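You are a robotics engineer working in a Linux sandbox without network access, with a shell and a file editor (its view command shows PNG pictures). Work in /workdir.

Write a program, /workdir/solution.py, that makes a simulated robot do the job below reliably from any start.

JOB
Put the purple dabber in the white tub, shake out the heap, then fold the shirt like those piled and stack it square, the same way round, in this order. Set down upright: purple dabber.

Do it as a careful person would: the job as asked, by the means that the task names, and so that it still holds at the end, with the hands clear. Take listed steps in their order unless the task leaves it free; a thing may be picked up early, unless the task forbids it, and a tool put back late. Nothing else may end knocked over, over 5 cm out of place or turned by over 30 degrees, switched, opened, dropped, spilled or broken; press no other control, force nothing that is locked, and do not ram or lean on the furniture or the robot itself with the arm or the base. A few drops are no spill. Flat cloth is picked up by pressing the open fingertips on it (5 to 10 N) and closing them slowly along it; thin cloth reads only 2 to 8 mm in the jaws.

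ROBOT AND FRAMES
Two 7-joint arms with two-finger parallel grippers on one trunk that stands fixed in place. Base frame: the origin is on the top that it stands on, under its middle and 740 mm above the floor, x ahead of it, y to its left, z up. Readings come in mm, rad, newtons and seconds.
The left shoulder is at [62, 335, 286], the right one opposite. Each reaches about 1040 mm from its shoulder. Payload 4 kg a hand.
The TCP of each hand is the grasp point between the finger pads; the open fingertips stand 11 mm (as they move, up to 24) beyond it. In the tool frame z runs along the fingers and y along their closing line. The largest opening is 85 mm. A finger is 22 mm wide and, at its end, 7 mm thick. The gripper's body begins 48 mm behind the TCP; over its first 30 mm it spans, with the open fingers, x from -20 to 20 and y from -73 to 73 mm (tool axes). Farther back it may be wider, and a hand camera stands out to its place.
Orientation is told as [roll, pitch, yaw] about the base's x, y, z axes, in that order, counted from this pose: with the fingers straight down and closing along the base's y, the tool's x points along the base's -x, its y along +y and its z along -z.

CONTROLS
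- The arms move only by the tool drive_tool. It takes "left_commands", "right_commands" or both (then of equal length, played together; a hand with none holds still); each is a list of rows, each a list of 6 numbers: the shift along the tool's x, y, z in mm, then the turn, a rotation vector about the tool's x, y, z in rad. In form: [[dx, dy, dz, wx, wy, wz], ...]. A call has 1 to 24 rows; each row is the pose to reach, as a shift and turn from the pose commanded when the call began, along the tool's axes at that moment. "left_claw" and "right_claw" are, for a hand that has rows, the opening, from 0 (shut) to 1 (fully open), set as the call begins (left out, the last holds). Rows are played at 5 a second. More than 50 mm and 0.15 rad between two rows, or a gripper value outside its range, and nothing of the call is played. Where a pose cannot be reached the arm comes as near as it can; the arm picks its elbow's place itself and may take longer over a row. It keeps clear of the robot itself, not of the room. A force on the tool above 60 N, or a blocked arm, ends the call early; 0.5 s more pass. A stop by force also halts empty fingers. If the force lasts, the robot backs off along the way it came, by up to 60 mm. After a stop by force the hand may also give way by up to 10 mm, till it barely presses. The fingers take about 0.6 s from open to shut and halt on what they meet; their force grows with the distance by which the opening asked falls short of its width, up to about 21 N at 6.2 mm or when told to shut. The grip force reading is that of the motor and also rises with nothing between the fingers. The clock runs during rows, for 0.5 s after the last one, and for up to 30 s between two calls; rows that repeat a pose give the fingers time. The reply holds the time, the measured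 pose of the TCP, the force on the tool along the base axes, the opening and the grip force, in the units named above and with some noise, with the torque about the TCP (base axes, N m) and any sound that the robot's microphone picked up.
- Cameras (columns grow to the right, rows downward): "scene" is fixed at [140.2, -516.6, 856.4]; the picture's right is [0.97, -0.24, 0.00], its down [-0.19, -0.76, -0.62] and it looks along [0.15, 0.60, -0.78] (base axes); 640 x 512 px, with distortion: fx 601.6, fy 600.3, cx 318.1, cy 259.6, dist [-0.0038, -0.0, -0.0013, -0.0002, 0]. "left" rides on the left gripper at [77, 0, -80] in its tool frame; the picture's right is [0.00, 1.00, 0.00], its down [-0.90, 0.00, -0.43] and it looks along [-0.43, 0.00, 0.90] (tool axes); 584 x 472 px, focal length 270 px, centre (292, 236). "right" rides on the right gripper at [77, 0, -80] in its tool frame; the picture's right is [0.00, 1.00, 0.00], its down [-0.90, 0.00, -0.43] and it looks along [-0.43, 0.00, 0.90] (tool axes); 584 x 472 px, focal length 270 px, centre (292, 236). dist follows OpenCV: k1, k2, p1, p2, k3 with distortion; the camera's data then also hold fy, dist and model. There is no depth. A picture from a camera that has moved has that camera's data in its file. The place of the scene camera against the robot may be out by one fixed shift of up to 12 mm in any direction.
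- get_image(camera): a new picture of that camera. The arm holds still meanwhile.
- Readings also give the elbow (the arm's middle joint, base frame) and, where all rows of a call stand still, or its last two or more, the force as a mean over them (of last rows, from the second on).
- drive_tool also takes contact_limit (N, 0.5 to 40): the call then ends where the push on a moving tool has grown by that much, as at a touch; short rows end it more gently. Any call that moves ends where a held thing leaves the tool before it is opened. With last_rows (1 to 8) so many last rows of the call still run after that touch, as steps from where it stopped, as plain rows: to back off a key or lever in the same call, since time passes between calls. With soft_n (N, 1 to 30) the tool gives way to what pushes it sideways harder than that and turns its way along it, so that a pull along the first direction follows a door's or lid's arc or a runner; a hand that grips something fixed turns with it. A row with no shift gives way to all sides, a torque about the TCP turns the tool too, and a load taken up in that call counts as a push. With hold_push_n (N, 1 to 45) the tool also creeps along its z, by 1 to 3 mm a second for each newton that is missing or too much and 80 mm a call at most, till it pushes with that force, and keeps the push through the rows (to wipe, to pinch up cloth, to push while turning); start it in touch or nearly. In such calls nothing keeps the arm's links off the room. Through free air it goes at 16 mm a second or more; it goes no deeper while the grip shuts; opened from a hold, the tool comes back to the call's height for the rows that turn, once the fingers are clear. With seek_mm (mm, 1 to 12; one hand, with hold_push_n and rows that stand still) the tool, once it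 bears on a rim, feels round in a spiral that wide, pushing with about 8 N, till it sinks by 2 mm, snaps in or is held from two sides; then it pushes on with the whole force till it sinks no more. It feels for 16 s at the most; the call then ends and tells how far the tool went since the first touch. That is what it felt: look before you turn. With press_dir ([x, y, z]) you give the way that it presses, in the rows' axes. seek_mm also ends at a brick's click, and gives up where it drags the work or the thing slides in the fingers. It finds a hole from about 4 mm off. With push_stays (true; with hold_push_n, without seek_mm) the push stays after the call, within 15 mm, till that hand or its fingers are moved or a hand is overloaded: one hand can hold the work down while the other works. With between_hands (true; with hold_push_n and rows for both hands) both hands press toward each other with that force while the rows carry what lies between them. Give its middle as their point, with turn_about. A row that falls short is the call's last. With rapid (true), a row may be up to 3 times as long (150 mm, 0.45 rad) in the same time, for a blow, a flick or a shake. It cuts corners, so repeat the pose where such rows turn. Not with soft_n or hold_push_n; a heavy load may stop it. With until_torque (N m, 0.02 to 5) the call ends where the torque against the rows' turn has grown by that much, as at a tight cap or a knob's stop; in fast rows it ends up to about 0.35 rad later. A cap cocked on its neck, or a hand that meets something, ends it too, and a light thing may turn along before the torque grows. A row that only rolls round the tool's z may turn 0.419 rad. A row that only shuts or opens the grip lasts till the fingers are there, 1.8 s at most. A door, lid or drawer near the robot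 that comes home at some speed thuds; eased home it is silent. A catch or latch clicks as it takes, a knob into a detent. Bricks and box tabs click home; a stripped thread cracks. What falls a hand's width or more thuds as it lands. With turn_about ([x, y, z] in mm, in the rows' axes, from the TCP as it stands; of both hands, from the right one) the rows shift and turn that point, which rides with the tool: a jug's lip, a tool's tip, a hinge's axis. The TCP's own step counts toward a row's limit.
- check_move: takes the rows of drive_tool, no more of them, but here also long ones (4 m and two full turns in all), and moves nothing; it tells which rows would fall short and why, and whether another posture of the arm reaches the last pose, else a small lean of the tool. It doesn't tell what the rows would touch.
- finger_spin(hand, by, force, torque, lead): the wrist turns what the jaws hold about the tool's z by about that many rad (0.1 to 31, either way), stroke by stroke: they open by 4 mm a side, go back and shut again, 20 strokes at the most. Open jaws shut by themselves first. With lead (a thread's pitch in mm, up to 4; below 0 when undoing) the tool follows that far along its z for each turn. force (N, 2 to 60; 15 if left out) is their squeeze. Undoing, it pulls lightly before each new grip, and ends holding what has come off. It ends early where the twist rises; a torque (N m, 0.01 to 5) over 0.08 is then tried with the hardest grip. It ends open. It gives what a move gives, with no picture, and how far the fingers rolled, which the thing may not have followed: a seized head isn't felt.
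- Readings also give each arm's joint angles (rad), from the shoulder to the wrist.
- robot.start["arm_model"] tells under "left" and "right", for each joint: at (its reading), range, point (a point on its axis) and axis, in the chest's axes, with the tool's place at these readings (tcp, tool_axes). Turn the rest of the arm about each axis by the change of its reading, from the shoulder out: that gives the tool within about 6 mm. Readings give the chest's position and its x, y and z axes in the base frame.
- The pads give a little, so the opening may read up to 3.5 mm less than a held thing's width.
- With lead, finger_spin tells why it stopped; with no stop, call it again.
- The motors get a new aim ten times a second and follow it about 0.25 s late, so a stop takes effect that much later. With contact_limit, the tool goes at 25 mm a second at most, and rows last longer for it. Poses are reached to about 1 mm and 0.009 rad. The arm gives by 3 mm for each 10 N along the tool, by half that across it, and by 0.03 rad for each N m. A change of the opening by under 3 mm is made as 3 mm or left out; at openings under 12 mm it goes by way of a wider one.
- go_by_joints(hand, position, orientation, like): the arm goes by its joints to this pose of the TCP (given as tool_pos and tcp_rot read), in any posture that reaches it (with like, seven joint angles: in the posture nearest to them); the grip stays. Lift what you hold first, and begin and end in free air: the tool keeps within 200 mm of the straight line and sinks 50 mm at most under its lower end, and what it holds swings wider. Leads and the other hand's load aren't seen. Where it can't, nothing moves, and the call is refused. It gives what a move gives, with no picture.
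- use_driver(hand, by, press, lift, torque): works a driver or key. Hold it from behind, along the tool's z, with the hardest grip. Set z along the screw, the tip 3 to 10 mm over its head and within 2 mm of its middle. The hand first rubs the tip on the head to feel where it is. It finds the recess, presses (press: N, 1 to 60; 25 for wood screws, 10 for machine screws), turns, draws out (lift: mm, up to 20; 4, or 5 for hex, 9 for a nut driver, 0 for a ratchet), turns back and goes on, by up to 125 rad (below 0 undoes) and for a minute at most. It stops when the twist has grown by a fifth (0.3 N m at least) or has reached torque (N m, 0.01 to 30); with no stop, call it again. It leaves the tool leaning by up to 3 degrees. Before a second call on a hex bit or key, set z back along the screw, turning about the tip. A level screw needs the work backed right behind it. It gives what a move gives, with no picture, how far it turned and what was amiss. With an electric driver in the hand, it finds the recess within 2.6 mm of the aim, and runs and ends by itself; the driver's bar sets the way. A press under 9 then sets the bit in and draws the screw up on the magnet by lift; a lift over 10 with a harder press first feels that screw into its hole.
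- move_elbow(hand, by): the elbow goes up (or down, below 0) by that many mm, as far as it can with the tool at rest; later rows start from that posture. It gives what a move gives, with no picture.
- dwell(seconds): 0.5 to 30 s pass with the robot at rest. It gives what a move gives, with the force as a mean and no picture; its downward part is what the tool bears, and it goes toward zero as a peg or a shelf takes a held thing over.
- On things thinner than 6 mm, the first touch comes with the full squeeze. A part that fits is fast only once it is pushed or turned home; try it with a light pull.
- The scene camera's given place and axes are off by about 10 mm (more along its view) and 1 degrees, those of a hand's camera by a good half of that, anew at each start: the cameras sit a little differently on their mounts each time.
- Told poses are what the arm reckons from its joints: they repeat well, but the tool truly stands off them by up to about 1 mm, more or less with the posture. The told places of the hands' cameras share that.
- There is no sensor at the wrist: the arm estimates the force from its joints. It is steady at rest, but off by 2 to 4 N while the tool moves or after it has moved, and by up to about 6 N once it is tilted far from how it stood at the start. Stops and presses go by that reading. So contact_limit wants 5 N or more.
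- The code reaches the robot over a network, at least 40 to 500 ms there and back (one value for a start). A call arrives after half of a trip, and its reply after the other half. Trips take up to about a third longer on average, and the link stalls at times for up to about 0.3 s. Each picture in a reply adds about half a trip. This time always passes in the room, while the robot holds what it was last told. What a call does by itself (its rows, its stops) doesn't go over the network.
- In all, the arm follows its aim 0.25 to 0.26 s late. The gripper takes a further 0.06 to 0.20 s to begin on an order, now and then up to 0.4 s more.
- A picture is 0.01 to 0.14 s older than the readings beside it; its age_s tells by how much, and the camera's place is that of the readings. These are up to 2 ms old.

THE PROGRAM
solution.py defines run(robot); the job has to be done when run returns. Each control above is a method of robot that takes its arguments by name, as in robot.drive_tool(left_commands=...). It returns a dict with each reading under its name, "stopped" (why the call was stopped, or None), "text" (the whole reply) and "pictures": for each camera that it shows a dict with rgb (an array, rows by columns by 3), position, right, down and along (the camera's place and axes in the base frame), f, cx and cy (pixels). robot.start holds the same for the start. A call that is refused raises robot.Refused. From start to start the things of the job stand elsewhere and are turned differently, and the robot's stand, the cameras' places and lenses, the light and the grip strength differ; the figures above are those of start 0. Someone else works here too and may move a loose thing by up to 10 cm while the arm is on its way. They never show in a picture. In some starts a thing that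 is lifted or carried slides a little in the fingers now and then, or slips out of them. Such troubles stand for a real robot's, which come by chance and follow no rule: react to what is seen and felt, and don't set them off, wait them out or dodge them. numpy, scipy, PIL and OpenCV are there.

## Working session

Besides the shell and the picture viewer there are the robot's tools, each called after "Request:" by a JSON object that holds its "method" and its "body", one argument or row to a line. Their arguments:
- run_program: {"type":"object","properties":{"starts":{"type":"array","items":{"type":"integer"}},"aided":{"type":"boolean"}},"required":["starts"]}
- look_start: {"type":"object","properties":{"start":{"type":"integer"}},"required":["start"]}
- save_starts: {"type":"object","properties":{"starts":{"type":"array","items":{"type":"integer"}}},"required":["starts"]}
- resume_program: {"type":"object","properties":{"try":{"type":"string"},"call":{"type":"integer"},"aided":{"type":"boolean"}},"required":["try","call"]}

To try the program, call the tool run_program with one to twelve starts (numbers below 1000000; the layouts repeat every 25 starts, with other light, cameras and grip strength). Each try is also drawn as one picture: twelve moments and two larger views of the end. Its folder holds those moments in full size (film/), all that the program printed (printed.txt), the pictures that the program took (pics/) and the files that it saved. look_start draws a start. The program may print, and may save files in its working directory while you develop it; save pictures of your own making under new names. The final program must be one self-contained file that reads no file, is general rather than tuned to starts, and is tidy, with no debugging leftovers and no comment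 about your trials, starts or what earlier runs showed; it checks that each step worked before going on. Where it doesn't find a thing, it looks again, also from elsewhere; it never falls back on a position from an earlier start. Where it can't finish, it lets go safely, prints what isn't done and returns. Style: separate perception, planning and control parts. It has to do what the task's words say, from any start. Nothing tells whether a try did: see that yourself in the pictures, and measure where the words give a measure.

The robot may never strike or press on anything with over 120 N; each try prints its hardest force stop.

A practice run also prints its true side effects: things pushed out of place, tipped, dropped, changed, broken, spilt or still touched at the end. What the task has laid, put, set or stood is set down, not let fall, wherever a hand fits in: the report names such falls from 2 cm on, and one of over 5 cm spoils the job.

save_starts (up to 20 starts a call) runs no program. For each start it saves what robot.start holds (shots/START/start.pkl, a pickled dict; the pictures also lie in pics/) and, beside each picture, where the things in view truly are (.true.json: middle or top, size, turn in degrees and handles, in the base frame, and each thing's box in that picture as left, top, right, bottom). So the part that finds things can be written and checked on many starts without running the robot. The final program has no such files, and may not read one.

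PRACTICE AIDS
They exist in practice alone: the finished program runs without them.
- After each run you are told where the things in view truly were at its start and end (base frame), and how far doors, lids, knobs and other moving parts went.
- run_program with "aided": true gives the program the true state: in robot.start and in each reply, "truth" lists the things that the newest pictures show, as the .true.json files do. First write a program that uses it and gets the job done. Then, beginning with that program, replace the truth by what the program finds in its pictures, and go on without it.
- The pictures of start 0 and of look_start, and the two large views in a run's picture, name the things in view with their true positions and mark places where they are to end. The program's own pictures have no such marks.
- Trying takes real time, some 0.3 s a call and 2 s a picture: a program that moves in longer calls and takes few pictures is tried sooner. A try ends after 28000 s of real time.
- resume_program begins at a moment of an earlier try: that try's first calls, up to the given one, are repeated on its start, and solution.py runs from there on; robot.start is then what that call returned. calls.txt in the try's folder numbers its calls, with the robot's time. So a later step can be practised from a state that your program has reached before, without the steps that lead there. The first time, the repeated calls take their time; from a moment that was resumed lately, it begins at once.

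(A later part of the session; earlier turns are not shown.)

```bash
cd /workdir; sed -n 1,270p src/c_plan.py
```

```text
# ----------------------------------------------------------------------------
# Planning
# ----------------------------------------------------------------------------
# A station is a pair of poses, left and right. Its give says how far each pose may be changed
# to suit the arms: in x, y, z, heading, lean across the jaws and lean along the jaws.

FIXED = np.zeros(6)
PINCHING = vec(0, 0, 0, 6, 12, 2)
CARRYING = vec(0, 0, 0, 15, 15, 15)
TRAVELLING = vec(40, 40, 0, 30, 20, 20)
SMOOTHNESS = vec(30, 30, 30, 10, 7, 7)
TRAVEL_HEIGHT = 140.0
SIGHT_ANGLE = 10.5
HOME = np.array([pose((400, y), 396, 0) for y in (300, -300)])


@dataclass
class Scene:
    """What is known to stand round the shirt; the caution is extra room to keep between the arms."""
    table: Block = None
    tub: Block = None
    other_dabber: Block = None
    pile: Block = None
    caution: float = 28.0

    @property
    def tray(self):
        return self.pile and Block(self.pile.frame, tuple(side + 2 * TRAY_BORDER for side in self.pile.size), self.pile.top)

    @property
    def blocks(self):
        return [block for block in (self.tub, self.other_dabber, self.tray) if block]


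def faults(stations, scene):
    """For each station, how far the arms are out of reach, crossed, or too near anything, in several ways."""
    postures = [Posture(hand, stations[..., k, :]) for k, hand in enumerate(HANDS)]
    spheres = [posture.spheres() for posture in postures]
    apart = np.minimum.reduce([sphere_gap(*spheres), sphere_gap(spheres[0], column("right")), sphere_gap(spheres[1], column("left"))])
    excess = [scene.caution - apart, (stations[..., 1, 1] - stations[..., 0, 1] - 40) / 6]
    for posture, (centres, radii) in zip(postures, spheres):
        body, size = centres[..., 1:len(HAND_SPHERES), :], radii[1:len(HAND_SPHERES)]
        room = body[..., 2]
        for block in scene.blocks:
            room = np.minimum(room, np.hypot(np.maximum(block.distance(body), 0), np.maximum(body[..., 2] - block.top, 0)))
        excess += [WRIST_REACH[0] - posture.span, posture.span - WRIST_REACH[1], 4 * (posture.bend - WRIST_BEND),
                   4 * (np.abs(posture.roll) - WRIST_ROLL), -body_gap(posture.hand, centres, radii), (size - room).max(-1),
                   (REAR_LIMIT - posture.rearmost_elbow()) / 2]
    return np.logaddexp(0, np.stack(excess, -1) / 3)


def strain(stations, scene):
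    return (faults(stations, scene) ** 2).sum(-1)


def settle(wish, give, scene, chained=True):
    """Change wished stations, within their give, till they suit the arms. Returns them and their cost."""
    count = len(wish)
    turn = np.tile(np.eye(6), (count, 2, 1, 1))
    turn[..., 4:, 4:] = np.stack([np.moveaxis(unit(wish[..., 3] + side), 0, -1) for side in (0, 90)], -2)
    moves = np.zeros((count, 12, 2, 6))
    moves[:, :6, 0], moves[:, 6:, 1] = np.moveaxis(turn * np.broadcast_to(give, wish.shape)[..., None], 1, 0)
    change = linalg.block_diag(*(moves / SMOOTHNESS).reshape(count, 12, 12).transpose(0, 2, 1))
    steps = (change[12:] - change[:-12]) * chained
    stiffness = np.eye(12 * count) + steps.T @ steps
    nudges = 0.02 * np.concatenate([np.zeros((count, 1, 2, 6)), moves], 1)
    x, best = np.zeros(12 * count), (np.inf, wish)
    for _ in range(16):
        stations = wish + np.einsum("nv,nvhp->nhp", x.reshape(count, 12), moves)
        found = faults(stations[:, None] + nudges, scene)
        cost = x @ stiffness @ x + (found[:, 0] ** 2).sum()
        best = min(best, (cost, stations), key=lambda item: item[0])
        slopes = (found[:, 1:] - found[:, :1]) / 0.02
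        step = linalg.solve(stiffness + linalg.block_diag(*(slopes @ slopes.transpose(0, 2, 1))),
                            stiffness @ x + np.einsum("nvf,nf->nv", slopes, found[:, 0]).ravel(), assume_a="pos")
        if np.abs(step).max() < 0.02:
            break
        x -= 0.7 * np.clip(step, -1, 1)
    return best[1], best[0]


def blend(points, spacing):
    """Rows between given ones, so that no column changes by more than its spacing; without the first row."""
    rows = []
    for a, b in zip(points[:-1], points[1:]):
        count = max(1, int(np.ceil((np.abs(b - a) / spacing).max())))
        rows += list(np.linspace(a, b, count + 1)[1:])
    return np.array(rows)


def lifted(station, z):
    """The station with both hands at least this high."""
    station = np.array(station)
    station[..., 2] = np.maximum(station[..., 2], z)
    return station


def plan_rise(now, z, scene):
    return settle(np.array([now, lifted(now, z)]), np.array([FIXED, CARRYING])[:, None], scene)[0][1:]


def plan_travel(start, goal, scene):
    """A way for both hands through free air: straight, or else one after the other, or round by their homes."""
    first, last = lifted(start, TRAVEL_HEIGHT), lifted(goal, TRAVEL_HEIGHT)
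    detours = [[np.array([last[0], first[1]])], [np.array([first[0], last[1]])]]
    detours += [[np.where(np.arange(2)[:, None] == k, HOME, end) for end in (first, last)] for k in (0, 1)]
    options = []
    for detour in ([], *detours):
        way = blend([start, first, *detour, last, goal], vec(70, 70, 150, 35, 15, 15))
        give = np.tile(TRAVELLING, (len(way) + 1, 2, 1))
        give[0], give[1], give[-2], give[-1] = FIXED, CARRYING, CARRYING, FIXED
        stations, cost = settle(np.concatenate([start[None], way]), give, scene)
        options.append((cost + len(way), stations[1:]))
        halfway = np.linspace(stations[:-1], stations[1:], 3)
        if faults(halfway, scene).max() < faults(np.array([start, goal]), scene).max() + 2.5:
            return stations[1:]
    return min(options, key=lambda option: option[0])[1]


def resting_pose(hand, work, heading):
    """Where a hand waits while the other one is busy at a given place."""
    side = 1 if hand == "left" else -1
    place = vec(400, side * np.clip(side * work[1] + 380, -50, 750))
    arm = bearing(place - SHOULDER[hand][:2])
    return pose(place, 200, np.clip(heading, arm - 120, arm + 120))


def alone(hand, poses, now, work):
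    """Stations with one hand at these poses and the other one out of its way."""
    k = HANDS.index(hand)
    stations = np.zeros(np.shape(poses)[:-1] + (2, 6))
    stations[..., k, :], stations[..., 1 - k, :] = poses, resting_pose(HANDS[1 - k], work, now[1 - k, 3])
    return stations


def turning_cost(stations, now):
    return (((stations[..., 3] - now[:, 3]) / 90) ** 2).sum(-1)


def plan_look(now, target, z, distance, headings, scene):
    """The hand and the station for a picture of a place from above, in the middle of what the fingers leave free."""
    sight = vec(-np.sin(np.radians(SIGHT_ANGLE)), 0, np.cos(np.radians(SIGHT_ANGLE)))
    options = []
    for hand in HANDS:
        toward = unit(bearing(SHOULDER[hand][:2] - target))
        choices = [(heading + turns, slant) for heading in headings for turns in (-360, 0, 360) for slant in range(-15, 46, 5)]
        poses = np.array([pose((0, 0), 0, heading, slant * toward - SIGHT_ANGLE * unit(heading)) for heading, slant in choices])
        tcp, axes = tool_frames(poses)
        poses[:, :3] = at_height(target, z) - tcp - axes @ (CAMERA_IN_TOOL + distance * sight)
        stations = alone(hand, poses, now, target)
        costs = strain(stations, scene) + (np.array(choices)[:, 1] / 8) ** 2 + turning_cost(stations, now)
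        options.append((costs.min(), hand, stations[costs.argmin()]))
    return min(options, key=lambda option: option[0])[1:]


# The dabber

KNOB_GRIP_HEIGHT, KNOB_HEIGHT, LYING_DROOP = 25.0, 44.0, 9.0


@dataclass
class Transfer:
    """One hand's poses for taking the dabber and for setting it down."""
    hand: str
    take: np.ndarray
    put: np.ndarray


def best_transfer(now, takes, puts, costs, scene):
    """Of pairs of poses with given costs, the pair and the hand that suit the arms best."""
    options = []
    for k, hand in enumerate(HANDS):
        cost = costs + ((puts[:, 3] - takes[:, 3]) / 90) ** 2 + ((takes[:, 3] - now[k, 3]) / 90) ** 2
        for poses in (takes, lifted(takes, TRAVEL_HEIGHT), lifted((takes + puts) / 2, 60), lifted(puts, TRAVEL_HEIGHT), puts):
            cost = cost + strain(alone(hand, poses, now, poses[0, :2]), scene)
        options.append((cost.min(), Transfer(hand, takes[cost.argmin()], puts[cost.argmin()])))
    return min(options, key=lambda option: option[0])[1]


def plan_into_tub(now, dabber, scene):
    """Move the standing dabber into the tub, away from the one that is there and with room for the jaws."""
    goal, away = scene.tub.place, scene.tub.frame.heading
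    if scene.other_dabber:
        away = bearing(goal - scene.other_dabber.place)
        goal = goal + np.clip(56 - length(goal - scene.other_dabber.place), 0, 26) * unit(away)
    choices = list(itertools.product(range(-270, 271, 15), away + np.arange(-360, 361, 180), range(-30, 31, 10)))
    takes = np.array([pose(dabber.place, KNOB_GRIP_HEIGHT, first, lean * unit(first)) for first, _, lean in choices])
    puts = np.array([pose(goal, KNOB_GRIP_HEIGHT + TUB_FLOOR, last, lean * unit(last)) for _, last, lean in choices])
    return best_transfer(now, takes, puts, (np.array(choices)[:, 2] / 10) ** 2, scene)


def plan_righting(now, dabber, goal, scene):
    """Take the lying dabber by its knob and stand it at the goal; where the hand has no room to lean, lay it there."""
    in_tub = scene.tub.distance(dabber.place) < 0
    cramped = min(block.distance(dabber.place + 30 * unit(dabber.lying)) for block in scene.blocks) < 25 or in_tub
    takes, puts, costs = [], [], []
    for turn, swing, lean in itertools.product(range(-540, 541, 180), range(-180, 181, 30), (0,) if cramped else (0, 44, 55)):
        heading, tip = dabber.lying + turn, np.radians(lean)
        place = dabber.place + (KNOB_HEIGHT - DABBER_HEIGHT / 2 - 11 * np.sin(tip)) * unit(dabber.lying)
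        z = 2 + FINGER_WIDTH / 2 * np.sin(tip)
        takes.append(pose(place, z + TUB_FLOOR * in_tub, heading, lean * unit(dabber.lying)))
        z, after = (KNOB_HEIGHT - 11 * np.sin(tip), lean - 90 - LYING_DROOP) if lean else (z, 0)
        puts.append(pose(goal, z, heading + swing, after * unit(dabber.lying + swing)))
        costs.append(0 if lean else 12)
    return best_transfer(now, np.array(takes), np.array(puts), np.array(costs), scene)


def plan_low_way(transfer, blocks):
    """Poses from taking to just over the place of setting down, no higher than the things in the way call for."""
    way = blend([transfer.take, transfer.put], vec(30, 30, 30, 15, 8, 8))
    way = np.vstack([transfer.take, way])
    tops = np.max([np.where(block.distance(way) < 32, block.top, 0) for block in blocks], 0)
    tipped = length(transfer.take[4:] - transfer.put[4:]) > 60
    way[:, 2] += ndimage.maximum_filter1d(tops, 3) + (35 if tipped else 10)
    return way


# The shirt

HANG_HEIGHT, SLEEVE_SPAN, HEAP_SLACK, HEM_INSET = 500.0, 455.0, 180.0, 20.0
HEM_SPAN = HEM_WIDTH - 2 * HEM_INSET + 3
# Outlines that must lie on the free table, from the hem toward the collar.
SHORT_LAY = [(a, t) for a in np.linspace(25, 325, 9) for t in (-175, -90, 0, 90, 175)]
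FLAT_LAY = ([(a, t) for a in np.linspace(0, 400, 11) for t in (-160, -80, 0, 80, 160)]
            + [(a, t) for a in (260, 320, 380) for t in (-200, 200)] + [(435, t) for t in (-70, 0, 70)])
HALF_LAY = [(a, t * half) for a, half in ((0, 165), (60, 165), (120, 200), (180, 200), (225, 150), (250, 70)) for t in (-1, -0.5, 0, 0.5, 1)]
ACROSS_THE_FRONT = [side + turn for side in (-90, 90) for turn in range(-30, 31, 10)]


@dataclass
class Pinch:
    """A place on the cloth and the direction in which the jaws close on it."""
    place: np.ndarray
    jaws: float


def bar(middle, z, facing, span, lean=0.0):
    """Two hands that hold an edge of cloth between them, as [x, y, z, facing, span, lean].

    The facing is across the edge. The lean tips the bodies of both hands that way.
    """
    return vec(middle[0], middle[1], z, facing, span, lean)


def bar_between(port, starboard):
    """The bar between two pinches, with the first on the left of its facing."""
    line = port.place - starboard.place
    return bar((port.place + starboard.place) / 2, 0, bearing(line) - 90, length(line))


@dataclass
class Hold:
    """Whether the left hand is on the left of a bar's facing (1) or on its right (-1), and how the hands are turned."""
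    side: int
    turns: np.ndarray

    def line(self, facing):
        """The direction from the right hand to the left one; it is never that of crossed arms, -90."""
        return 90 + wrap(facing + 90 * self.side - 90)

    def stations(self, bars):
        """Stations along a row of bars, from the first one on."""
        bars = np.array(bars)
        bars[:, 3] = self.line(bars[:, 3])
        bars = np.vstack([bars[:1], *([blend(bars, vec(70, 70, 90, 20, 120, 20))] if len(bars) > 1 else [])])
        return np.array([[pose((x, y) + end * span / 2 * unit(line), z, line + turn, lean * unit(line - 90 * self.side))
                          for end, turn in zip((1, -1), self.turns)] for x, y, z, line, span, lean in bars])
```

```bash
cd /workdir; sed -n 270,520p src/c_plan.py
```

```text
def plan_hold(now, port, starboard, bars, scene):
    """The best way for the two hands to take two pinches and follow the bars: hold, first station and cost."""
    bars = [bar_between(port, starboard), *bars]
    options = []
    for side in (1, -1):
        line = Hold(side, np.zeros(2)).line(bars[0][3])
        first = vec(*[wrap(pinch.jaws + 90 - line) for pinch in (port, starboard)[::side]])
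        for extra in itertools.product((-360, -180, 0, 180), repeat=2):
            hold = Hold(side, first + extra)
            wish = np.array([hold.stations([b])[0] for b in bars])
            rolls = np.abs([Posture(hand, wish[:, k]).roll for k, hand in enumerate(HANDS)])
            crossed = (wish[:, 1, 1] - wish[:, 0, 1]).max() > 150
            if rolls[:, 0].max() < WRIST_ROLL + 15 and rolls.max() < WRIST_ROLL + 70 and not crossed:
                give = np.array([PINCHING] + [CARRYING] * (len(bars) - 1))[:, None]
                stations, cost = settle(wish, give, scene, chained=False)
                options.append((hold, stations[0], cost + 0.3 * turning_cost(wish[0], now)))
    return min(options, key=lambda option: option[2], default=(None, None, np.inf))


def plan_carry(now, hold, bars, scene):
    """Stations from the present one, which is at the first bar, along the other bars."""
    wish = hold.stations(bars)
    wish[..., 3:] += (now - wish[0])[:, 3:] * (0.7 ** np.arange(len(wish)))[:, None, None]
    give = np.tile(CARRYING, (len(wish), 2, 1))
    give[0] = FIXED
    return settle(wish, give, scene)[0][1:]


def standing_on(station, z, opening):
    """The station at which the lowest edges of the fingertips, at this opening, are at a given height."""
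    station = np.array(station)
    lean = np.radians(station[:, 4:])
    across = np.abs((lean * unit(station[:, 3]).T).sum(-1))
    drawn_in = finger_reach(0.0) - finger_reach(opening)
    station[:, :2] -= drawn_in * lean
    station[:, 2] = z + FINGER_WIDTH / 2 * np.sin(across) - drawn_in * np.cos(length(lean))
    return station


def free_room(places, scene):
    """How far places on the table are from where cloth may not lie."""
    return np.minimum.reduce([scene.tub.distance(places) - 15, scene.tray.distance(places) + 12,
                              10 - scene.table.distance(places), length(places) - 70, places[..., 0] - 30,
                              *[length(places - SHOULDER[hand][:2]) - 70 for hand in HANDS]])


def free_places(scene, footprint, headings, worked):
    """Frames at which a footprint lies clear of everything and the worked places are in easy reach, with their costs."""
    places = grid((-200, 900), (-1300, 1300), 10)
    room = free_room(places, scene)
    origins = grid((50, 620), (-700, 701), 10).reshape(-1, 2)
    options = []
    for heading in headings:
        axes = Frame(vec(0, 0), heading).axes
        covered = (origins[:, None] + np.array(footprint) @ axes - places[0, 0]) / 10
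        clear = ndimage.map_coordinates(room, [covered[..., 0], covered[..., 1]], order=1, mode="nearest").min(1)
        hands = origins[:, None] + np.array(worked) @ axes
        far = np.maximum(*[length(hands - SHOULDER[hand][:2]) for hand in HANDS])
        cost = (np.maximum(0, 35 - clear) / 7) ** 2 + ((np.maximum(0, far - 560) / 70) ** 2).sum(1)
        cost += ((np.maximum(0, 230 - hands[..., 0]) / 90) ** 2).sum(1)
        options.append((cost.min(), Frame(origins[cost.argmin()], heading)))
    return sorted(options, key=lambda option: option[0])


@dataclass
class Hang:
    """How to take the shirt, the bars up to where it hangs, and where it is to be laid."""
    cost: float
    hold: Hold
    station: np.ndarray
    way: list
    place: Frame


def pinch_height(pinch, scene):
    """The height of what lies under a pinch, or None if the fingers have no even ground there."""
    if scene.pile.distance(pinch.place) < -3:
        return scene.pile.top
    tips = pinch.place + np.outer((-26, 0, 26), unit(pinch.jaws))
    room = min(scene.tub.distance(tips).min(), scene.tray.distance(tips).min(), -scene.table.distance(pinch.place))
    return 0.0 if room > 12 else None


def corner_pinch(corner, scene):
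    """A pinch as near to a corner as the fingers find even ground, or None."""
    pinches = (Pinch(corner.place - inset * unit(corner.outward), corner.outward + 90) for inset in (13, 25, 40, 55))
    return next((pinch for pinch in pinches if pinch_height(pinch, scene) is not None), None)


def corner_pinches(outline, released, scene):
    """Pinches on two corners of a crumpled shirt, the left one first.

    Sharp corners that lie a side's length apart are likely to be neighbours on the shirt.
    Those at the places where the hands last let go have been tried.
    """
    def cost(pair):
        tried = sum((length(released - corner.place) < 60).any() for corner in pair)
        return abs(length(pair[0].place - pair[1].place) - 340) + 150 * sum(corner.angle > 122 for corner in pair) + 50 * tried ** 2

    corners = [corner for corner in outline.corners(24, 170) if corner_pinch(corner, scene)]
    if len(corners) < 2:
        raise Unfinished("the shirt lies where the hands cannot pinch it")
    pair = min(itertools.combinations(corners, 2), key=cost)
    return sorted((corner_pinch(corner, scene) for corner in pair), key=lambda pinch: -pinch.place[1])


def shoulder_pinches(outline, frame):
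    """Pinches on the shoulders of a flat shirt, such that their bar faces the hem; laid that way, it is turned over."""
    return [Pinch(frame.world((outline.ends(frame, [across])[1][0] - 21, across)), frame.heading + 90) for across in (-135, 135)]


def hem_pinches(frame, width):
    """Pinches on both corners of the hem, such that their bar faces away from the shirt."""
    return [Pinch(frame.world((0.85 * HEM_INSET, side * (width / 2 - 0.85 * HEM_INSET))), frame.heading - 45 * side)
            for side in (-1, 1)]


def short_lay(place, span):
    """Bars that hang a shirt by two corners over a place and lay its lower part out behind them."""
    narrow = min(span, 300)
    return [bar(place.world((a, 0)), z, place.heading, width, lean) for a, z, width, lean in (
        (20, HANG_HEIGHT - 20, span, 0), (20, 365, span, 0), (110, 250, span, 0), (235, 140, (span + narrow) / 2, 0),
        (285, 55, narrow, 10))]


def cheapest(places, plan):
    """The best of the plans for some places, which come with their own costs, the lowest first."""
    best = None
    for cost, place in places:
        if best is None or cost < best.cost:
            option = plan(place)
            option.cost = cost + option.cost / 3
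            best = option if best is None or option.cost < best.cost else best
    return best


def awkwardness(place, scene):
    """A cost for a high hang with one hand behind the other, and for the turn that is left to do before stacking.

    The shirt is best picked up for stacking with its collar away from the pile.
    """
    ready = scene.pile.frame.heading - 90 * np.sign(scene.pile.place[1])
    return 15 * np.sin(np.radians(place.heading)) ** 2 + (wrap(place.heading - ready) / 40) ** 2


def plan_corner_hang(now, pinches, slack, scene):
    """Take the shirt by two corners, which have some slack between them, and lay it toward the facing of their bar."""
    start = bar_between(*pinches)

    def plan(place):
        lay = short_lay(place, SLEEVE_SPAN)
        way = [start, bar(start[:2], 130, start[3], start[4] + slack / 9),
               bar((2 * start[:2] + lay[0][:2]) / 3, HANG_HEIGHT - 40, start[3], start[4] + slack / 2),
               short_lay(place, start[4] + slack)[0]]
        hold, station, effort = plan_hold(now, *pinches, way[2:] + lay[:1] + lay[-2:], scene)
        effort += plan_hold(now, *hem_pinches(Frame(place.world((60, 0)), place.heading), HEM_WIDTH), [], scene)[2]
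        return Hang(effort + awkwardness(place, scene), hold, station, way, place)

    headings = 15 * np.round(start[3] / 15) + np.arange(-90, 91, 15)
    return cheapest(free_places(scene, SHORT_LAY, headings, [(60, 0), (285, 0)]), plan)


def flat_lay(place, span=HEM_SPAN):
    """Bars that hang a shirt by its hem and lay it out flat from the collar on."""
    return [bar(place.world((a, 0)), z, place.heading + 180, span, lean) for a, z, lean in (
        (412, HANG_HEIGHT + 20, 0), (412, 420, 0), (272, 235, 0), (142, 105, 5), (22, 20, 10))]


def plan_hem_hang(now, pinches, scene):
    """Take the shirt by its hem and lay it flat where the hands can take it again at its waist."""
    start = bar_between(*pinches)
    span = min(start[4], HEM_SPAN)

    def plan(place):
        lay = flat_lay(place, span)
        way = [start, bar(start[:2] - 30 * unit(start[3]), 60, start[3], span),
               bar(start[:2] - 170 * unit(start[3]), HANG_HEIGHT, start[3], span), lay[0]]
        hold, station, effort = plan_hold(now, *pinches, way[2:] + lay[2::2], scene)
        effort += plan_hold(now, *waist_pinches(place, SHIRT_LENGTH / 2, (-HEM_WIDTH / 2, HEM_WIDTH / 2)), [], scene)[2]
        return Hang(effort + awkwardness(place, scene), hold, station, way, place)

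    return cheapest(free_places(scene, FLAT_LAY, range(-180, 180, 10), [(20, 0), (200, 0), (410, 0)]), plan)


def plan_put_down(now, hand, scene):
    """Stations at which one hand lifts the shirt clear and draws it out on the free table."""
    k = HANDS.index(hand)
    options = []
    for cost, place in free_places(scene, FLAT_LAY, ACROSS_THE_FRONT, [(20, 0), (410, 0)])[:4]:
        way = [now[k], lifted(now[k], HANG_HEIGHT + 60)]
        for along, z in ((400, HANG_HEIGHT + 60), (400, 480), (30, 30)):
            spot = place.world((along, 0))
            way.append(pose(spot, z, bearing(spot - SHOULDER[hand][:2])))
        wish = np.array([now, *[alone(hand, row, now, row) for row in way[1:]]])
        wish = np.concatenate([now[None], blend(wish, vec(70, 70, 90, 25, 15, 15))])
        give = np.tile(TRAVELLING, (len(wish), 2, 1))
        give[0] = FIXED
        stations, effort = settle(wish, give, scene)
        options.append((cost + effort / 10, stations[1:], place))
    return min(options, key=lambda option: option[0])[1:]


def waist_pinches(shirt, line, sides):
    return [Pinch(shirt.world((line, across)), shirt.heading) for across in (sides[0] + 22, sides[1] - 22)]


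def plan_half_fold(now, pinches, scene):
    """Lift the flat shirt by its waist, so that it hangs folded, and lay it, turned toward the pile, with its lower half underneath."""
    start = bar_between(*pinches)
    span = start[4] + 3
    lift = [bar(start[:2] - back * unit(start[3]), z, start[3], span) for back, z in ((10, 25), (180, 210), (170, 290))]

    def plan(place):
        lay = [bar(place.world((along, 0)), z, place.heading + 180, span, lean) for along, z, lean in (
            (238, 290, 0), (238, 232, 0), (143, 125, 10), (63, 50, 22), (20, 20, 25), (-3, 16, 25))]
        hold, station, effort = plan_hold(now, *pinches, [lift[-1], lay[0], lay[-1]], scene)
        return Hang(effort + plan_stack(now, place, scene).cost, hold, station, [start, *lift, *lay], place)

    return cheapest(free_places(scene, HALF_LAY, range(-180, 180, 15), [(0, -135), (0, 135), (238, -135), (238, 135)]), plan)


def plan_stack(now, half, scene):
    """Lift the halved shirt by the line of one side fold and drape it on the pile.

    The far sleeve and side land first, and are covered on the way back; the near ones swing under by their weight.
    The stiff end with the half fold bends wider than the collar end, so it is laid farther out.
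    """
    pile, options = scene.pile, []
    top = Frame(pile.frame.world((pile.size[0] / 2, 0)), pile.frame.heading + 180)
    for side in (1, -1):
        pinches = [Pinch(half.world((along, side * pile.size[1] / 2)), half.heading + 90) for along in (20, 162)][::side]
        start = bar_between(*pinches)
        goal, facing, span = top.world((99, side * pile.size[1] / 2)), top.heading + 90 * side, start[4] + 3
        lift = [bar(start[:2] + out * unit(start[3]), z, start[3], span) for out, z in ((-10, 25), (-200, 220), (-170, 360))]
        drape = [bar(goal + out * unit(facing), pile.top + z, facing + side * skew, span, lean) for out, z, skew, lean in (
            (-67, 315, 5, 0), (-121, 262, 5, 0), (-156, 225, 5, 0), (-216, 175, 5, 0), (-168, 150, 3, 0), (-125, 115, 0, 5),
            (-50, 45, 0, 20), (-12, 18, 0, 25))]
        hold, station, cost = plan_hold(now, *pinches, [lift[-1], drape[0], drape[3], drape[-1]], scene)
        options.append(Hang(cost, hold, station, [start, *lift, *drape], top))
    return min(options, key=lambda option: option.cost)
```

```bash
cd /workdir; cat src/d_act.py src/e_job.py
```

```text
# ----------------------------------------------------------------------------
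# Control
# ----------------------------------------------------------------------------

class Interrupted(Exception):
    """A move did not go as planned; the step has to be looked at again."""


class Rig:
    """The two arms and their cameras."""

    def __init__(self, robot, scene):
        self.robot, self.scene, self.readings = robot, scene, robot.start
        self.now = self.measured()
        self.openings = np.full(2, FULL_OPENING)
        self.shifts = {}

    def measured(self):
        frames = [(vec(*self.readings[hand + "_tool_pos"]),
                   Rotation.from_euler("xyz", self.readings[hand + "_tcp_rot"]).as_matrix() @ TOOL_AT_ZERO) for hand in HANDS]
        return np.array([pose_of(hand, *frame) for hand, frame in zip(HANDS, frames)])

    def widths(self):
        return vec(*[self.readings[hand + "_grip_width"] for hand in HANDS])

    def holding(self):
        return (self.openings == 0) & (self.widths() > 0.6)

    # Keeping the arms in the posture that the plans count on

    def swing_to(self, k, goal):
        """Bring one arm by its joints to a pose, with the elbow up."""
        posture = Posture(HANDS[k], goal)
        try:
            self.readings = self.robot.go_by_joints(
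                hand=HANDS[k], position=posture.tcp.tolist(), like=posture.joints(),
                orientation=Rotation.from_matrix(posture.axes @ TOOL_AT_ZERO).as_euler("xyz").tolist())
        except self.robot.Refused as refusal:
            raise Interrupted(refusal)
        self.now = np.where(np.arange(2)[:, None] == k, self.measured(), self.now)

    def go_home(self):
        """Bring both arms to where they overlook the table; one may have to make way for the other."""
        away = [0, 1]
        for k in away * 2:
            with suppress(Interrupted):
                if k in away:
                    self.rise(TRAVEL_HEIGHT * (np.arange(2) == k))
                    self.swing_to(k, HOME[k])
                    away.remove(k)

    def raise_elbows(self):
        for hand, row in zip(HANDS, self.now):
            astray = Posture(hand, row).elbow - self.readings[hand + "_elbow"]
            if length(astray) > 65:
                self.readings = self.robot.move_elbow(hand=hand, by=float(max(astray[2], 0) + 10))

    def unwind(self):
        """Set the joints of an arm right that has wound itself up; its hand must be empty."""
        for k, hand in enumerate(HANDS):
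            astray = np.abs(vec(*Posture(hand, self.now[k]).joints()) - self.readings[hand + "_joint angles"])
            if np.degrees(astray[:3].max()) > 45 and self.now[k, 2] > TRAVEL_HEIGHT - 5:
                with suppress(Interrupted):
                    self.swing_to(k, self.now[k])

    # Moving

    def rows_to(self, stations, step):
        """Stations at the spacing of the robot's rows."""
        rows, stations = [], np.concatenate([self.now[None], stations])
        for a, b in zip(stations[:-1], stations[1:]):
            turn = np.radians(np.abs(b[:, 3] - a[:, 3]) + length(b[:, 4:] - a[:, 4:]))
            count = max(1, np.ceil(length(b[:, :3] - a[:, :3]).max() / step), np.ceil(turn.max() / 0.135))
            rows += list(np.linspace(a, b, int(count) + 1)[1:])
        return np.array(rows)

    def drive(self, stations, opening=None, step=45.0, **options):
        """Move both hands through stations. With a contact limit, returns whether they met something."""
        rows = self.rows_to(stations, step)
        if opening is not None:
            self.openings = np.broadcast_to(opening, 2).astype(float)
            options.update({hand + "_claw": float(width / FULL_OPENING) for hand, width in zip(HANDS, self.openings)})
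        for part in np.array_split(rows, (len(rows) + 23) // 24):
            (places, axes), (place, frame) = tool_frames(part), tool_frames(self.now)
            for k, hand in enumerate(HANDS):
                turns = Rotation.from_matrix(frame[k].T @ axes[:, k]).as_rotvec()
                options[hand + "_commands"] = np.c_[(places[:, k] - place[k]) @ frame[k], turns].tolist()
            self.readings = self.robot.drive_tool(**options)
            stopped, text, measured = self.readings["stopped"], self.readings["text"], self.measured()
            if stopped and "contact_limit" in options and "left the tool" not in stopped:
                way = np.linspace(np.concatenate([self.now[None], part[:-1]]), part, 40).reshape(-1, 2, 6)
                self.now = way[length(way[..., :3] - measured[:, :3]).argmin(0), [0, 1]]
                return True
            missed = np.abs(measured - part[-1]).max() > 20
            self.now = measured if stopped or missed or "out of reach" in text else part[-1]
            self.scene.caution = min(self.scene.caution + 10 * ("other arm" in text), 50)
            if stopped or missed:
                raise Interrupted(stopped or "an arm fell short of its pose")
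        return False

    def follow(self, stations, opening=None, step=45.0):
        """Drive a long way in parts, and bring the elbows back up after each."""
        for part in np.array_split(stations, (len(stations) + 4) // 5):
            self.drive(part, opening, step)
            self.raise_elbows()

    def set_jaws(self, opening):
        self.drive([self.now], opening)

    def rise(self, z):
        if (self.now[:, 2] < z - 5).any():
            self.drive(plan_rise(self.now, z, self.scene))

    def travel(self, goal, opening):
        """Move the empty hands to a station; where they are held up, start again from home."""
        for tries_left in (2, 1, 0):
            try:
                self.unwind()
                return self.follow(plan_travel(self.now, goal, self.scene), opening)
            except Interrupted:
                if not tries_left:
                    raise
                self.go_home()

    # Looking

    def picture(self, hand):
        picture = self.robot.get_image(camera=hand)["pictures"][hand]
        if self.shifts.get(hand) is None and self.widths()[HANDS.index(hand)] > FULL_OPENING - 1:
            self.shifts[hand] = camera_shift(picture)
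        other = 1 - HANDS.index(hand)
        parts = [*map(column, HANDS), (MAST_SPHERES[:, :3], MAST_SPHERES[:, 3]), Posture(HANDS[other], self.now[other]).spheres()]
        return View(picture, np.zeros(3) if self.shifts.get(hand) is None else self.shifts[hand], parts)

    def look(self, target, z, distance, headings):
        """A view of a place from above, with empty hands."""
        hand, station = plan_look(self.now, target, z, distance, headings, self.scene)
        self.travel(station, FULL_OPENING)
        return self.picture(hand)

    # Handling cloth

    def pinch(self, station, opening, thickness=0.0):
        """Press the open fingertips of both hands on the cloth and shut them."""
        if station is None:
            raise Interrupted("the hands cannot take the shirt there")
        z = thickness + vec(*[pinch_height(Pinch(row[:2], row[3] + 90), self.scene) or 0 for row in station])
        self.travel(standing_on(station, z + 90, opening), opening)
        for deeper in (0, 1.5):
            self.drive([standing_on(station, z + height, opening) for height in (15, -deeper)], opening)
            self.set_jaws(0)
            if self.holding().all():
                return
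            self.set_jaws(opening)
        raise Interrupted("a pinch took no cloth")

    def carry(self, hold, bars, step=45.0):
        """Move the pinched cloth along bars."""
        self.follow(plan_carry(self.now, hold, bars, self.scene), step=step)
        if not self.holding().all():
            raise Interrupted("the cloth slipped out of a hand")

    def let_go(self, opening):
        """Open the jaws and lift the hands. Returns the places at which they held something."""
        places = self.now[self.holding(), :2]
        self.set_jaws(np.maximum(opening, self.openings))
        with suppress(Interrupted):
            self.rise(np.clip(self.now[:, 2] + 110, TRAVEL_HEIGHT, TRAVEL_HEIGHT + 40))
        return places


class Job:
    """The steps of the job; each looks before it acts and checks what came of it."""

    def __init__(self, robot):
        self.scene = Scene()
        self.rig = Rig(robot, self.scene)
        self.dabber = self.shirt = None
        self.released = np.empty((0, 2))

    # Finding things

    def locate(self, name, find, guess, z, distance, headings=range(-180, 180, 30)):
        """Look at a thing from above: where it should be, and failing that all over the table."""
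        search = [vec(340, y) for y in (0, -560, 560, -250, 250)]
        aim, sightings = guess, 0
        while aim is not None or search:
            if aim is None:
                thing = find(self.rig.look(search.pop(0), 0, 560, (0,)))
            else:
                thing = find(self.rig.look(aim, z, distance, headings))
                sightings += thing is not None
                if thing and (sightings > 2 or not thing.cut and length(thing.place - aim) < distance / 4):
                    return thing
                distance = min(distance * 1.15, 620) if thing and thing.cut else distance
            aim = thing and thing.place
        raise Unfinished(f"the {name} was not found")

    def survey(self):
        self.rig.go_home()
        views = [self.rig.picture(hand) for hand in HANDS]
        self.scene.table = find_table(views)

        def first(name, find, z, distance):
            seen = sorted(filter(None, map(find, views)), key=lambda thing: thing.cut)
            return seen[0] if seen else self.locate(name, find, None, z, distance)

        self.scene.pile = first("pile", find_pile, PILE_HEIGHT, 380)
        self.shirt = first("shirt", lambda view: find_shirt(view, 20), 0, 420)
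        self.scene.tub = first("tub", find_tub, TUB_HEIGHT, 300)
        self.dabber = first("purple dabber", find_dabber, 25, 260)
        if self.scene.pile.cut:
            self.see_pile()

    def see_tub(self):
        """Look at the tub and return the view."""
        scene, views = self.scene, []

        def find(view):
            views.append(view)
            return find_tub(view, scene.tub.place) or find_tub(view)

        scene.tub = self.locate("tub", find, scene.tub.place, TUB_HEIGHT, 280)
        scene.other_dabber = find_in_tub(views[-1], scene.tub)
        return views[-1]

    def see_pile(self):
        pile = self.scene.pile
        headings = wrap(pile.frame.heading + np.arange(0, 360, 90))
        self.scene.pile = self.locate("pile", find_pile, pile.place, PILE_HEIGHT, 310, headings)

    def see_shirt(self, guess, heading, z, distance, turn=90):
        headings = wrap(heading + np.arange(0, 360, turn))
        z += PILE_HEIGHT * (self.scene.pile.distance(guess) < 0)
        self.shirt = self.locate("shirt", lambda view: find_shirt(view, z), guess, z, distance, headings)

    # The dabber

    def put_dabber_in_tub(self):
        scene, free_spot = self.scene, self.dabber.place
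        for _ in range(8):
            try:
                seen = find_dabber(self.see_tub())
                if seen and seen.lying is None and scene.tub.distance(seen.place) < 3 - DABBER_WIDTH / 2:
                    return
                self.dabber = self.locate("purple dabber", find_dabber, (seen or self.dabber).place, 25, 240)
                if self.dabber.lying is None:
                    self.move_dabber(plan_into_tub(self.rig.now, self.dabber, scene))
                else:
                    self.move_dabber(plan_righting(self.rig.now, self.dabber, free_spot, scene))
            except Interrupted as trouble:
                log('trouble', trouble)
                self.release_dabber()
        raise Unfinished("the purple dabber does not stand in the tub")

    def release_dabber(self):
        """After a mishap, set down what is still in the jaws and lift the hands."""
        rig = self.rig
        with suppress(Interrupted):
            if rig.holding().any():
                below = rig.now.copy()
                below[rig.holding(), 2] = np.minimum(below[rig.holding(), 2], KNOB_GRIP_HEIGHT - 2)
                rig.drive([below], step=4, contact_limit=6)
        with suppress(Interrupted):
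            rig.let_go(50)

    def move_dabber(self, transfer):
        rig, hand, k = self.rig, transfer.hand, HANDS.index(transfer.hand)
        jaws = np.arange(2) == k

        def stations(*poses):
            return [alone(hand, row, rig.now, row) for row in poses]

        def set_down(goal):
            for limit in (6, 12):
                if rig.now[k, 2] > goal[2] + 2:
                    rig.drive(stations(goal - pose((0, 0), 2, 0)), step=4, contact_limit=limit)
            self.dabber = Dabber(goal[:2])
            rig.let_go(np.where(jaws, 44, FULL_OPENING))

        # It may have been moved while the hand came, so the hand goes down only when it is still right below.
        rig.travel(*stations(lifted(transfer.take, DABBER_HEIGHT + 20)), FULL_OPENING)
        seen = find_dabber(rig.picture(hand))
        if seen is None or length(seen.place - self.dabber.place) > 8:
            self.dabber = seen or self.dabber
            raise Interrupted("the dabber is not under the hand")
        transfer.take[:2] += seen.place - self.dabber.place
        rig.set_jaws(np.where(jaws, 60 if self.dabber.lying is None else 46, FULL_OPENING))
        rig.drive(stations(transfer.take), step=6, contact_limit=12)
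        rig.set_jaws(np.where(jaws, 0, FULL_OPENING))
        if not 12 < rig.widths()[k] < DABBER_WIDTH + 4:
            raise Interrupted("the dabber is not in the jaws")
        way = plan_low_way(transfer, [*self.scene.blocks, self.shirt.block(HEAP_HEIGHT)])
        try:
            rig.drive(stations(*way), step=30)
        finally:
            self.dabber = Dabber(rig.now[k, :2])
        if self.scene.tub.distance(transfer.put) < 0 and not shows_tub(rig.picture(hand), self.scene.tub):
            rig.drive(stations(*lifted(way[::-1], way[-1, 2] + 8)), step=30)
            set_down(transfer.take)
        else:
            set_down(transfer.put)

    # The shirt

    def stretch_and_shake(self, hang, span):
        """Draw the hands apart till the cloth is taut, up to a given span, and shake it. Returns the span."""
        rig, start = self.rig, hang.way[-1]
        rig.carry(hang.hold, hang.way)
        if span > start[4] + 3:
            wider = plan_carry(rig.now, hang.hold, [start, bar(start[:2], start[2], start[3], span)], self.scene)
            taut = rig.drive(wider, contact_limit=7)
            span = length(rig.now[0, :2] - rig.now[1, :2]) - 8 * taut
        bars = [bar(start[:2], start[2] - dip, start[3], span) for dip in (0, 0, 90)]
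        high, low = plan_carry(rig.now, hang.hold, bars, self.scene)[[0, -1]]
        rig.drive([low, high, low, high, high], step=140, rapid=True)
        return span

    def hang_by_corners(self, pinches):
        """Lift the shirt by two corners, shake it and lay its lower part out. Returns the frame of the lay."""
        rig = self.rig
        hang = plan_corner_hang(rig.now, pinches, 0 if len(self.released) else HEAP_SLACK, self.scene)
        rig.pinch(hang.station, 42)
        span = self.stretch_and_shake(hang, max(SLEEVE_SPAN, hang.way[-1][4]))
        rig.carry(hang.hold, short_lay(hang.place, span - 6))
        self.released = rig.let_go(42)
        self.see_shirt(hang.place.world((180, 0)), hang.place.heading, 3, 500)
        return hang.place

    def hang_by_hem(self, pinches):
        """Lift the shirt by its hem, shake it and lay it flat. Returns the frame at its hem."""
        rig = self.rig
        hang = plan_hem_hang(rig.now, pinches, self.scene)
        rig.pinch(hang.station, 36)
        rig.carry(hang.hold, flat_lay(hang.place, self.stretch_and_shake(hang, HEM_SPAN)))
        self.released = rig.let_go(42)
        self.see_shirt(hang.place.world((210, 0)), hang.place.heading, 3, 560)
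        return along_the_sides(self.shirt, hang.place)

    def put_down(self):
        """After a mishap, get the shirt out of the hands and onto the free table. Returns about where it lies."""
        rig = self.rig
        place = rig.now[:, :2].mean(0) if (rig.openings == 0).any() else self.shirt.place
        if rig.holding().any() and rig.now[:, 2].max() > 70:
            k = int(np.argmax(rig.widths() * rig.holding()))
            with suppress(Interrupted):
                rig.set_jaws(np.where(np.arange(2) == k, 0, 42))
                way, lay = plan_put_down(rig.now, HANDS[k], self.scene)
                rig.follow(way)
                place = lay.world((230, 0))
        self.released = rig.let_go(42)
        return place

    def shake_out(self):
        """Get the shirt to lie flat with its print up; returns the frame at its hem."""
        lay, hem_tries = None, 0
        for _ in range(8):
            hem = find_hem(self.shirt, lay and lay.heading) if hem_tries < 2 else None
            if hem is None or any(pinch_height(pinch, self.scene) is None for pinch in hem_pinches(*hem)):
                lay, hem_tries = self.hang_by_corners(corner_pinches(self.shirt, self.released, self.scene)), 0
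                continue
            lay, hem_tries = self.hang_by_hem(hem_pinches(*hem)), hem_tries + 1
            report(self.shirt, lay)
            if lies_flat(self.shirt, lay):
                if self.shirt.roof is not None:
                    return lay
                lay, hem_tries = self.hang_by_corners(shoulder_pinches(self.shirt, lay)), 0
        raise Interrupted("the shirt does not lie flat")

    def fold_in_half(self, shirt):
        """Fold the lower half of the flat shirt under; returns the frame at the fold."""
        rig, wanted = self.rig, self.scene.pile.size[0]
        line = collar_tips(self.shirt, shirt) - wanted + 6
        sides = np.median(self.shirt.sides(shirt, line - np.arange(0, 50, 10.0)), 1)
        fold = plan_half_fold(rig.now, waist_pinches(shirt, line, sides), self.scene)
        rig.pinch(fold.station, 38)
        rig.carry(fold.hold, fold.way, step=32)
        self.released = rig.let_go(44)
        self.see_pile()
        self.see_shirt(fold.place.world((wanted / 2, 0)), fold.place.heading, 12, 350, 180)
        half = across_the_fold(self.shirt, fold.place)
        report(self.shirt, half)
        if abs(collar_tips(self.shirt, half) - wanted) > 20 or self.shirt.roof is None:
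            raise Interrupted("the fold across the shirt is not in its place")
        return half

    def stack(self, half):
        """Fold the sides of the halved shirt under while laying it on the pile."""
        rig, pile = self.rig, self.scene.pile
        fold = plan_stack(rig.now, half, self.scene)
        rig.pinch(fold.station, 40, 1)
        rig.carry(fold.hold, fold.way[:5], step=38)
        rig.carry(fold.hold, fold.way[4:], step=25)
        self.released = rig.let_go(47)
        self.see_shirt(pile.place, pile.frame.heading, 15, 370)
        report(self.shirt, fold.place)
        log('packet_error', packet_error(self.shirt, pile))
        if packet_error(self.shirt, pile) > 0 or self.shirt.roof is None:
            raise Interrupted("the shirt does not lie neatly on the pile")

    def fold_and_stack(self):
        mishap = None
        for _ in range(5):
            try:
                self.see_shirt(self.put_down() if mishap else self.shirt.place, 0, 8, 520 if mishap else 340)
                return self.stack(self.fold_in_half(self.shake_out()))
            except Interrupted as trouble:
                log('trouble', trouble)
                mishap = trouble
        raise Unfinished(mishap)


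def run(robot):
    job = Job(robot)
    steps = [("finding the things", job.survey),
             ("putting the purple dabber in the tub", job.put_dabber_in_tub),
             ("shaking out, folding and stacking the shirt", job.fold_and_stack),
             ("checking that the dabber still stands in the tub", job.put_dabber_in_tub)]
    for done, (_, step) in enumerate(steps):
        try:
            step()
        except (Unfinished, Interrupted, robot.Refused) as trouble:
            print(f"Not done: {'; '.join(name for name, _ in steps[done:])} ({trouble}).")
            with suppress(Interrupted, robot.Refused):
                if job.rig.holding().any():
                    job.put_down()
            break
    job.rig.go_home()
```

```bash
cd /workdir; cat dev/x5.py dev/log.py dev/build.sh dev/xb.sh dev/pk.py dev/fin.py dev/rc.py dev/sm.sh dev/lg.sh; ls runs | tail -15
```

```text
def run(robot):
    job = Job(robot); rig, scene = job.rig, job.scene
    job.survey(); job.put_dabber_in_tub(); job.fold_and_stack()
    pile = scene.pile; top = Frame(pile.frame.world((pile.size[0] / 2, 0)), pile.frame.heading + 180)
    try:
        hold = None
        for along in (20, 70):
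            pinches = [Pinch(top.world((along, side * 70)), top.heading) for side in (-1, 1)]
            hold, station, cost = plan_hold(rig.now, *pinches, [], scene)
            log('pat cost', cost)
            if along == 20: rig.travel(standing_on(station, pile.top + 90, 30), 30)
            rig.drive([standing_on(station, pile.top + z, 30) for z in (60, 30, 6, 6, 30, 60)], 30)
        rig.rise(160)
        job.see_shirt(pile.place, pile.frame.heading, 15, 370); report(job.shirt, top); log('after pat', packet_error(job.shirt, pile))
    except Interrupted as e: log('trouble pat', e)
    log('REDO')
    try: job.fold_and_stack()
    except Unfinished as e: log('trouble final', e)
    job.put_dabber_in_tub(); rig.go_home()


# ---- development logging ----
import time, json, builtins, traceback
np.set_printoptions(precision=0, suppress=True, linewidth=200)
_LOG = open('log.txt', 'w'); _T = time.time(); _C = time.process_time()
def log(*a):
    _LOG.write(' '.join(map(str, a)) + '\n'); _LOG.flush()
def _dev(rep, h):
    p = pose_of(h, vec(*rep[h + "_tool_pos"]), Rotation.from_euler("xyz", rep[h + "_tcp_rot"]).as_matrix() @ TOOL_AT_ZERO)
    _RAW.write(json.dumps([h] + [list(map(float, rep[h + k])) for k in ('_tool_pos', '_tcp_rot', '_elbow', '_joint angles')]) + '\n'); _RAW.flush()
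    return length(Posture(h, p).elbow - rep[h + '_elbow'])
_RAW = open('raw.txt', 'w')
def peek(job): job.rig.robot.get_image(camera='scene')
class _Spy:
    def __init__(s, robot): s.r = robot; s.Refused = robot.Refused; s.n = 0; s.start = robot.start
    def __getattr__(s, name):
        def call(**kw):
            s.n += 1
            rep = getattr(s.r, name)(**kw)
            who = '<'.join(f.name for f in traceback.extract_stack()[-2:-6:-1] if f.name not in ('drive', 'call'))
            if 'left_tool_pos' in rep:
                g = lambda v: ' '.join(f'{x:.0f}' for x in v)
                extra = [l for l in rep['text'].split('\n') if not l.startswith(('left_', 'right_', 'chest', 'clock', 'left joints', 'right joints'))]
                log(f"#{s.n} {who} t={rep['clock']} ({time.time()-_T:.0f}s cpu {time.process_time()-_C:.0f}) " + ' '.join(
                    f"{h[0].upper()}({g(rep[h+'_tool_pos'])}) w{rep[h+'_grip_width']} F({g(rep[h+'_force'])}) e{_dev(rep, h):.0f}" for h in HANDS), rep['stopped'] or '', extra or '')
            else:
                log(f"#{s.n} {who} {name} {kw}")
                for t in rep.get('truth') or []:
                    if t.get('name', '').startswith('yellow'): log('   truth', {k: v for k, v in t.items() if k not in ('name', 'box')}.__repr__().replace('.0', ''))
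            return rep
        return call
_run = run
def run(robot):
    spy = _Spy(robot)
    if 'left_tool_pos' not in robot.start: spy.start = spy.dwell(seconds=0.5)
    try: _run(spy)
    except Exception: log(traceback.format_exc()); builtins.print(traceback.format_exc().splitlines()[-1])
def report(o, frame):
    st = np.arange(10, 450, 30.0); st = st[st < frame.local(o.points)[:, 0].max()]
    log('frame', frame, 'area', round(o.area), 'cut', o.cut, 'roof', None if o.roof is None else frame.local(o.roof))
    log('   sides', *o.sides(frame, st)); log('   ends', *o.ends(frame, np.arange(-90, 91, 15)))
def _tell(name):
    f = globals()[name]
    def g(*a, **k):
        t = time.process_time(); r = f(*a, **k)
        log(f'  {name} {time.process_time()-t:.1f}s ->', ' '.join(repr(r).split()).replace('np.float64','').replace('array','')[:700] if not isinstance(r, Hang) else f'{r.cost:.1f} {r.hold} {r.place} {r.station.tolist()!r:.0}'); return r
    globals()[name] = g
for _n in ('plan_into_tub', 'plan_righting', 'shows_tub', 'plan_corner_hang', 'plan_hem_hang', 'plan_half_fold', 'find_dabber', 'find_tub', 'find_pile', 'camera_shift'): _tell(_n)
#!/bin/bash
# build.sh job_file [nolog]
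cd /workdir; cat src/a_head.py src/b_see.py src/c_plan.py src/d_act.py $1 > solution.py; [ "$2" = nolog ] || cat dev/log.py >> solution.py
cd /workdir; sed '/^def run(robot)/,$d' src/e_job.py > /tmp/job.py; cat dev/xhead.py $1 >> /tmp/job.py; dev/build.sh /tmp/job.py; python3 -c "import ast;ast.parse(open('solution.py').read())"; date
"""pk.py RUN: the final packet in the true pile frame"""
import sys,re,glob,ast,json,os,numpy as np
from ds import truth
np.set_printoptions(precision=0,suppress=True,linewidth=220)
EXTRA={12:([308,315],103),20:([307,424],81),21:([308,401],92),23:([377,433],103),16:([382,431],87),7:([283,477],82),9:([316,421],97)}
rows=[]
for d in sorted(glob.glob(f'/workdir/runs/{sys.argv[1]}_start*')):
    k=int(d.split('start')[1]); t=truth(k%25).get('folded blue painting shirt'); c,yaw=(t['centre'][:2],t['yaw']) if t else EXTRA.get(k%25,(None,0))
    L=open(d+'/log.txt').read().split('\n'); i=[i for i,l in enumerate(L) if l.startswith('packet_error')]
    if not i or c is None: print(k,'-'); continue
    i=i[-1]; T=[ast.literal_eval(l[9:].strip()) for l in L[:i] if l.startswith('   truth')]
    h=np.radians(yaw+90); A=np.array([[np.cos(h),np.sin(h)],[-np.sin(h),np.cos(h)]]); f=lambda p:(np.atleast_2d(p)[:,:2]-c)@A.T
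    x,y,hh=map(float,re.search(r'\[ *([-\d.]+), *([-\d.]+)\]\), heading=(?:np.float64\()?([-\d.]+)',L[i-3]).groups()); o=f([x,y])[0]+[114.5,0]
    E=np.array(re.findall(r'-?\d+',L[i-1]),float).reshape(2,-1); S=np.array(re.findall(r'-?\d+',L[i-2]),float).reshape(2,-1)
    s=f'{k} frame off {o} {hh-yaw-90:+.0f}deg | seen: fold {np.median(E[0]):.0f} min {E[0].min():.0f} tips {E[1].max():.0f} right {np.median(S[0]):.0f} {S[0].min():.0f} left {np.median(S[1]):.0f} {S[1].max():.0f} err {float(L[i].split()[1]):.0f}'
    r=[*o,np.median(E[0]),E[1].max(),np.median(S[0]),np.median(S[1])]
    if T:
        T=T[-1]; C=f(T['corners']); C=C[np.argsort(C[:,0])]; s+=f" | true: ends {C[:2,0].mean():.0f} {C[2:,0].mean():.0f} sides {np.sort(C[:,1])} mid {f(T['centre'])[0]} neck {f(T['neck'])[0]} top {T['top_z']}"
        r+=[C[:2,0].mean(),C[2:,0].mean(),*f(T['centre'])[0],*f(T['neck'])[0],T['top_z']]
    print(s); rows.append(r)
print('mean',np.mean(rows,0),'\nsd',np.std(rows,0))
import sys,glob,os,re
from cam import *; from montage import *
# fin.py run starts... : last hand picture, top view about the pile, with the pile's outline
ims=[]
for s in sys.argv[2:]:
    d=f'/workdir/runs/{sys.argv[1]}_start{s}' if '_' not in s else f'/workdir/runs/{s}'
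    fs=sorted(glob.glob(d+'/pics/*_left.png')+glob.glob(d+'/pics/*_right.png'))
    l=[x for x in open(d+'/log.txt') if 'find_pile' in x and 'Block' in x][-1]
    m=re.search(r'origin=\(\[ *([-\d.]+), *([-\d.]+)\]\), heading=\(?([-\d.]+)',l); x,y,h=map(float,m.groups())
    sc=0.6; R=190
    import json
    def off(f):
        c=json.load(open(f[:-3]+'json')); return np.hypot(c['position'][0]-x,c['position'][1]-y)
    fs=[f for f in fs[-3:] if off(f)<330] or fs
    im=ortho(load(fs[-1]),int(x)-R,int(x)+R,int(y)-R,int(y)+R,60,sc).copy()
    n=im.shape[0]; M=cv2.getRotationMatrix2D((n/2,n/2),-h,1); im=cv2.warpAffine(im,M,(n,n))
    for g,c in ((0,(0,0,255)),(25,(255,0,0))):
        cv2.rectangle(im,(int(n/2-(94.5+g)/sc),int(n/2-(114.5+g)/sc)),(int(n/2+(94.5+g)/sc),int(n/2+(114.5+g)/sc)),c,1)
    ims.append(lab(im,s))
save('/workdir/viz/t.png',mont(ims,min(len(ims),4),0.6))
"""rc.py RUN:START ... : every picture of the shirt during shaking out, from above, with the true corners and the pinches that followed"""
import sys,glob,re,os,ast; sys.path.insert(0,'/workdir/dev')
from cam import *; from montage import *
ims=[]
for a in sys.argv[1:]:
    r,s=a.split(':'); d=f'/workdir/runs/{r}_start{s}'; L=open(d+'/log.txt').read().split('\n')
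    fs=sorted(f for f in glob.glob(d+'/pics/*.png') if not os.path.basename(f).startswith('000')); n=0
    for i,l in enumerate(L):
        if 'get_image' not in l: continue
        n+=1
        if 'see_shirt' not in l or not L[i+1].startswith('   truth'): continue
        T=ast.literal_eval(L[i+1][9:].strip()); x,y=T['centre'][:2]; R=300; sc=1.5
        im=ortho(load(fs[n-1]),x-R,x+R,y-R,y+R,5+40*(T['centre'][2]>40),sc).copy(); px=lambda p:(int((p[1]-y+R)/sc),int((p[0]-x+R)/sc))
        for p,c in zip(T['own_corners']+[T['neck']],[(255,0,0)]*2+[(0,0,255)]*2+[(0,160,0)]): cv2.circle(im,px(p),4,c,-1)
        tag=''
        for m in L[i+1:]:
            if 'see_shirt get_image' in m: break
            if 'set_jaws<pinch' in m:
                for q in re.findall(r'[LR]\((-?\d+) (-?\d+)',m): cv2.drawMarker(im,px(list(map(int,q))),(0,0,0),cv2.MARKER_TILTED_CROSS,12,2)
                tag=m.split('<')[2].split()[0]; break
        ims.append(lab(im,f'{s} {l.split()[0]} {tag}'))
save('/workdir/viz/s.png',mont(ims,min(5,len(ims)),0.9 if len(ims)<16 else 0.75))
# summary of the logs of one run
for d in /workdir/runs/$1_start*; do echo "== $(basename $d)"; grep -a '^  plan_\(corner\|hem\|half\|right\)\|^trouble\|^packet\|^frame\|^   sides\|^   ends\|^hem\|out of reach\|Error\|left the tool\|force' $d/log.txt | grep -av 'dabber\|set_down' | sed 's/np.float64//g; s/array//g; s/Corner(place=(\(\[[^]]*\]\))[^C]*angle=([0-9.]*))/\1/g; s/\([0-9]\)\.[0-9]\{3,\}/\1/g; s/Frame(origin=//; s/Hold(side=//; s/heading=//; s/\.\([], ]\)/\1/g' | tr -s ' ' | cut -c1-${2:-200}; done
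grep -v '^  find\|^  camera\|^find_pile' /workdir/runs/$1*/log.txt | sed 's/np.float64//g; s/array//g' | grep -v 'travel\|let_go\|get_image' | cut -c1-260
031_start121
031_start122
031_start123
032_start100
032_start101
032_start102
032_start103
032_start105
032_start106
032_start108
032_start111
032_start115
032_start117
032_start118
032_start119
```

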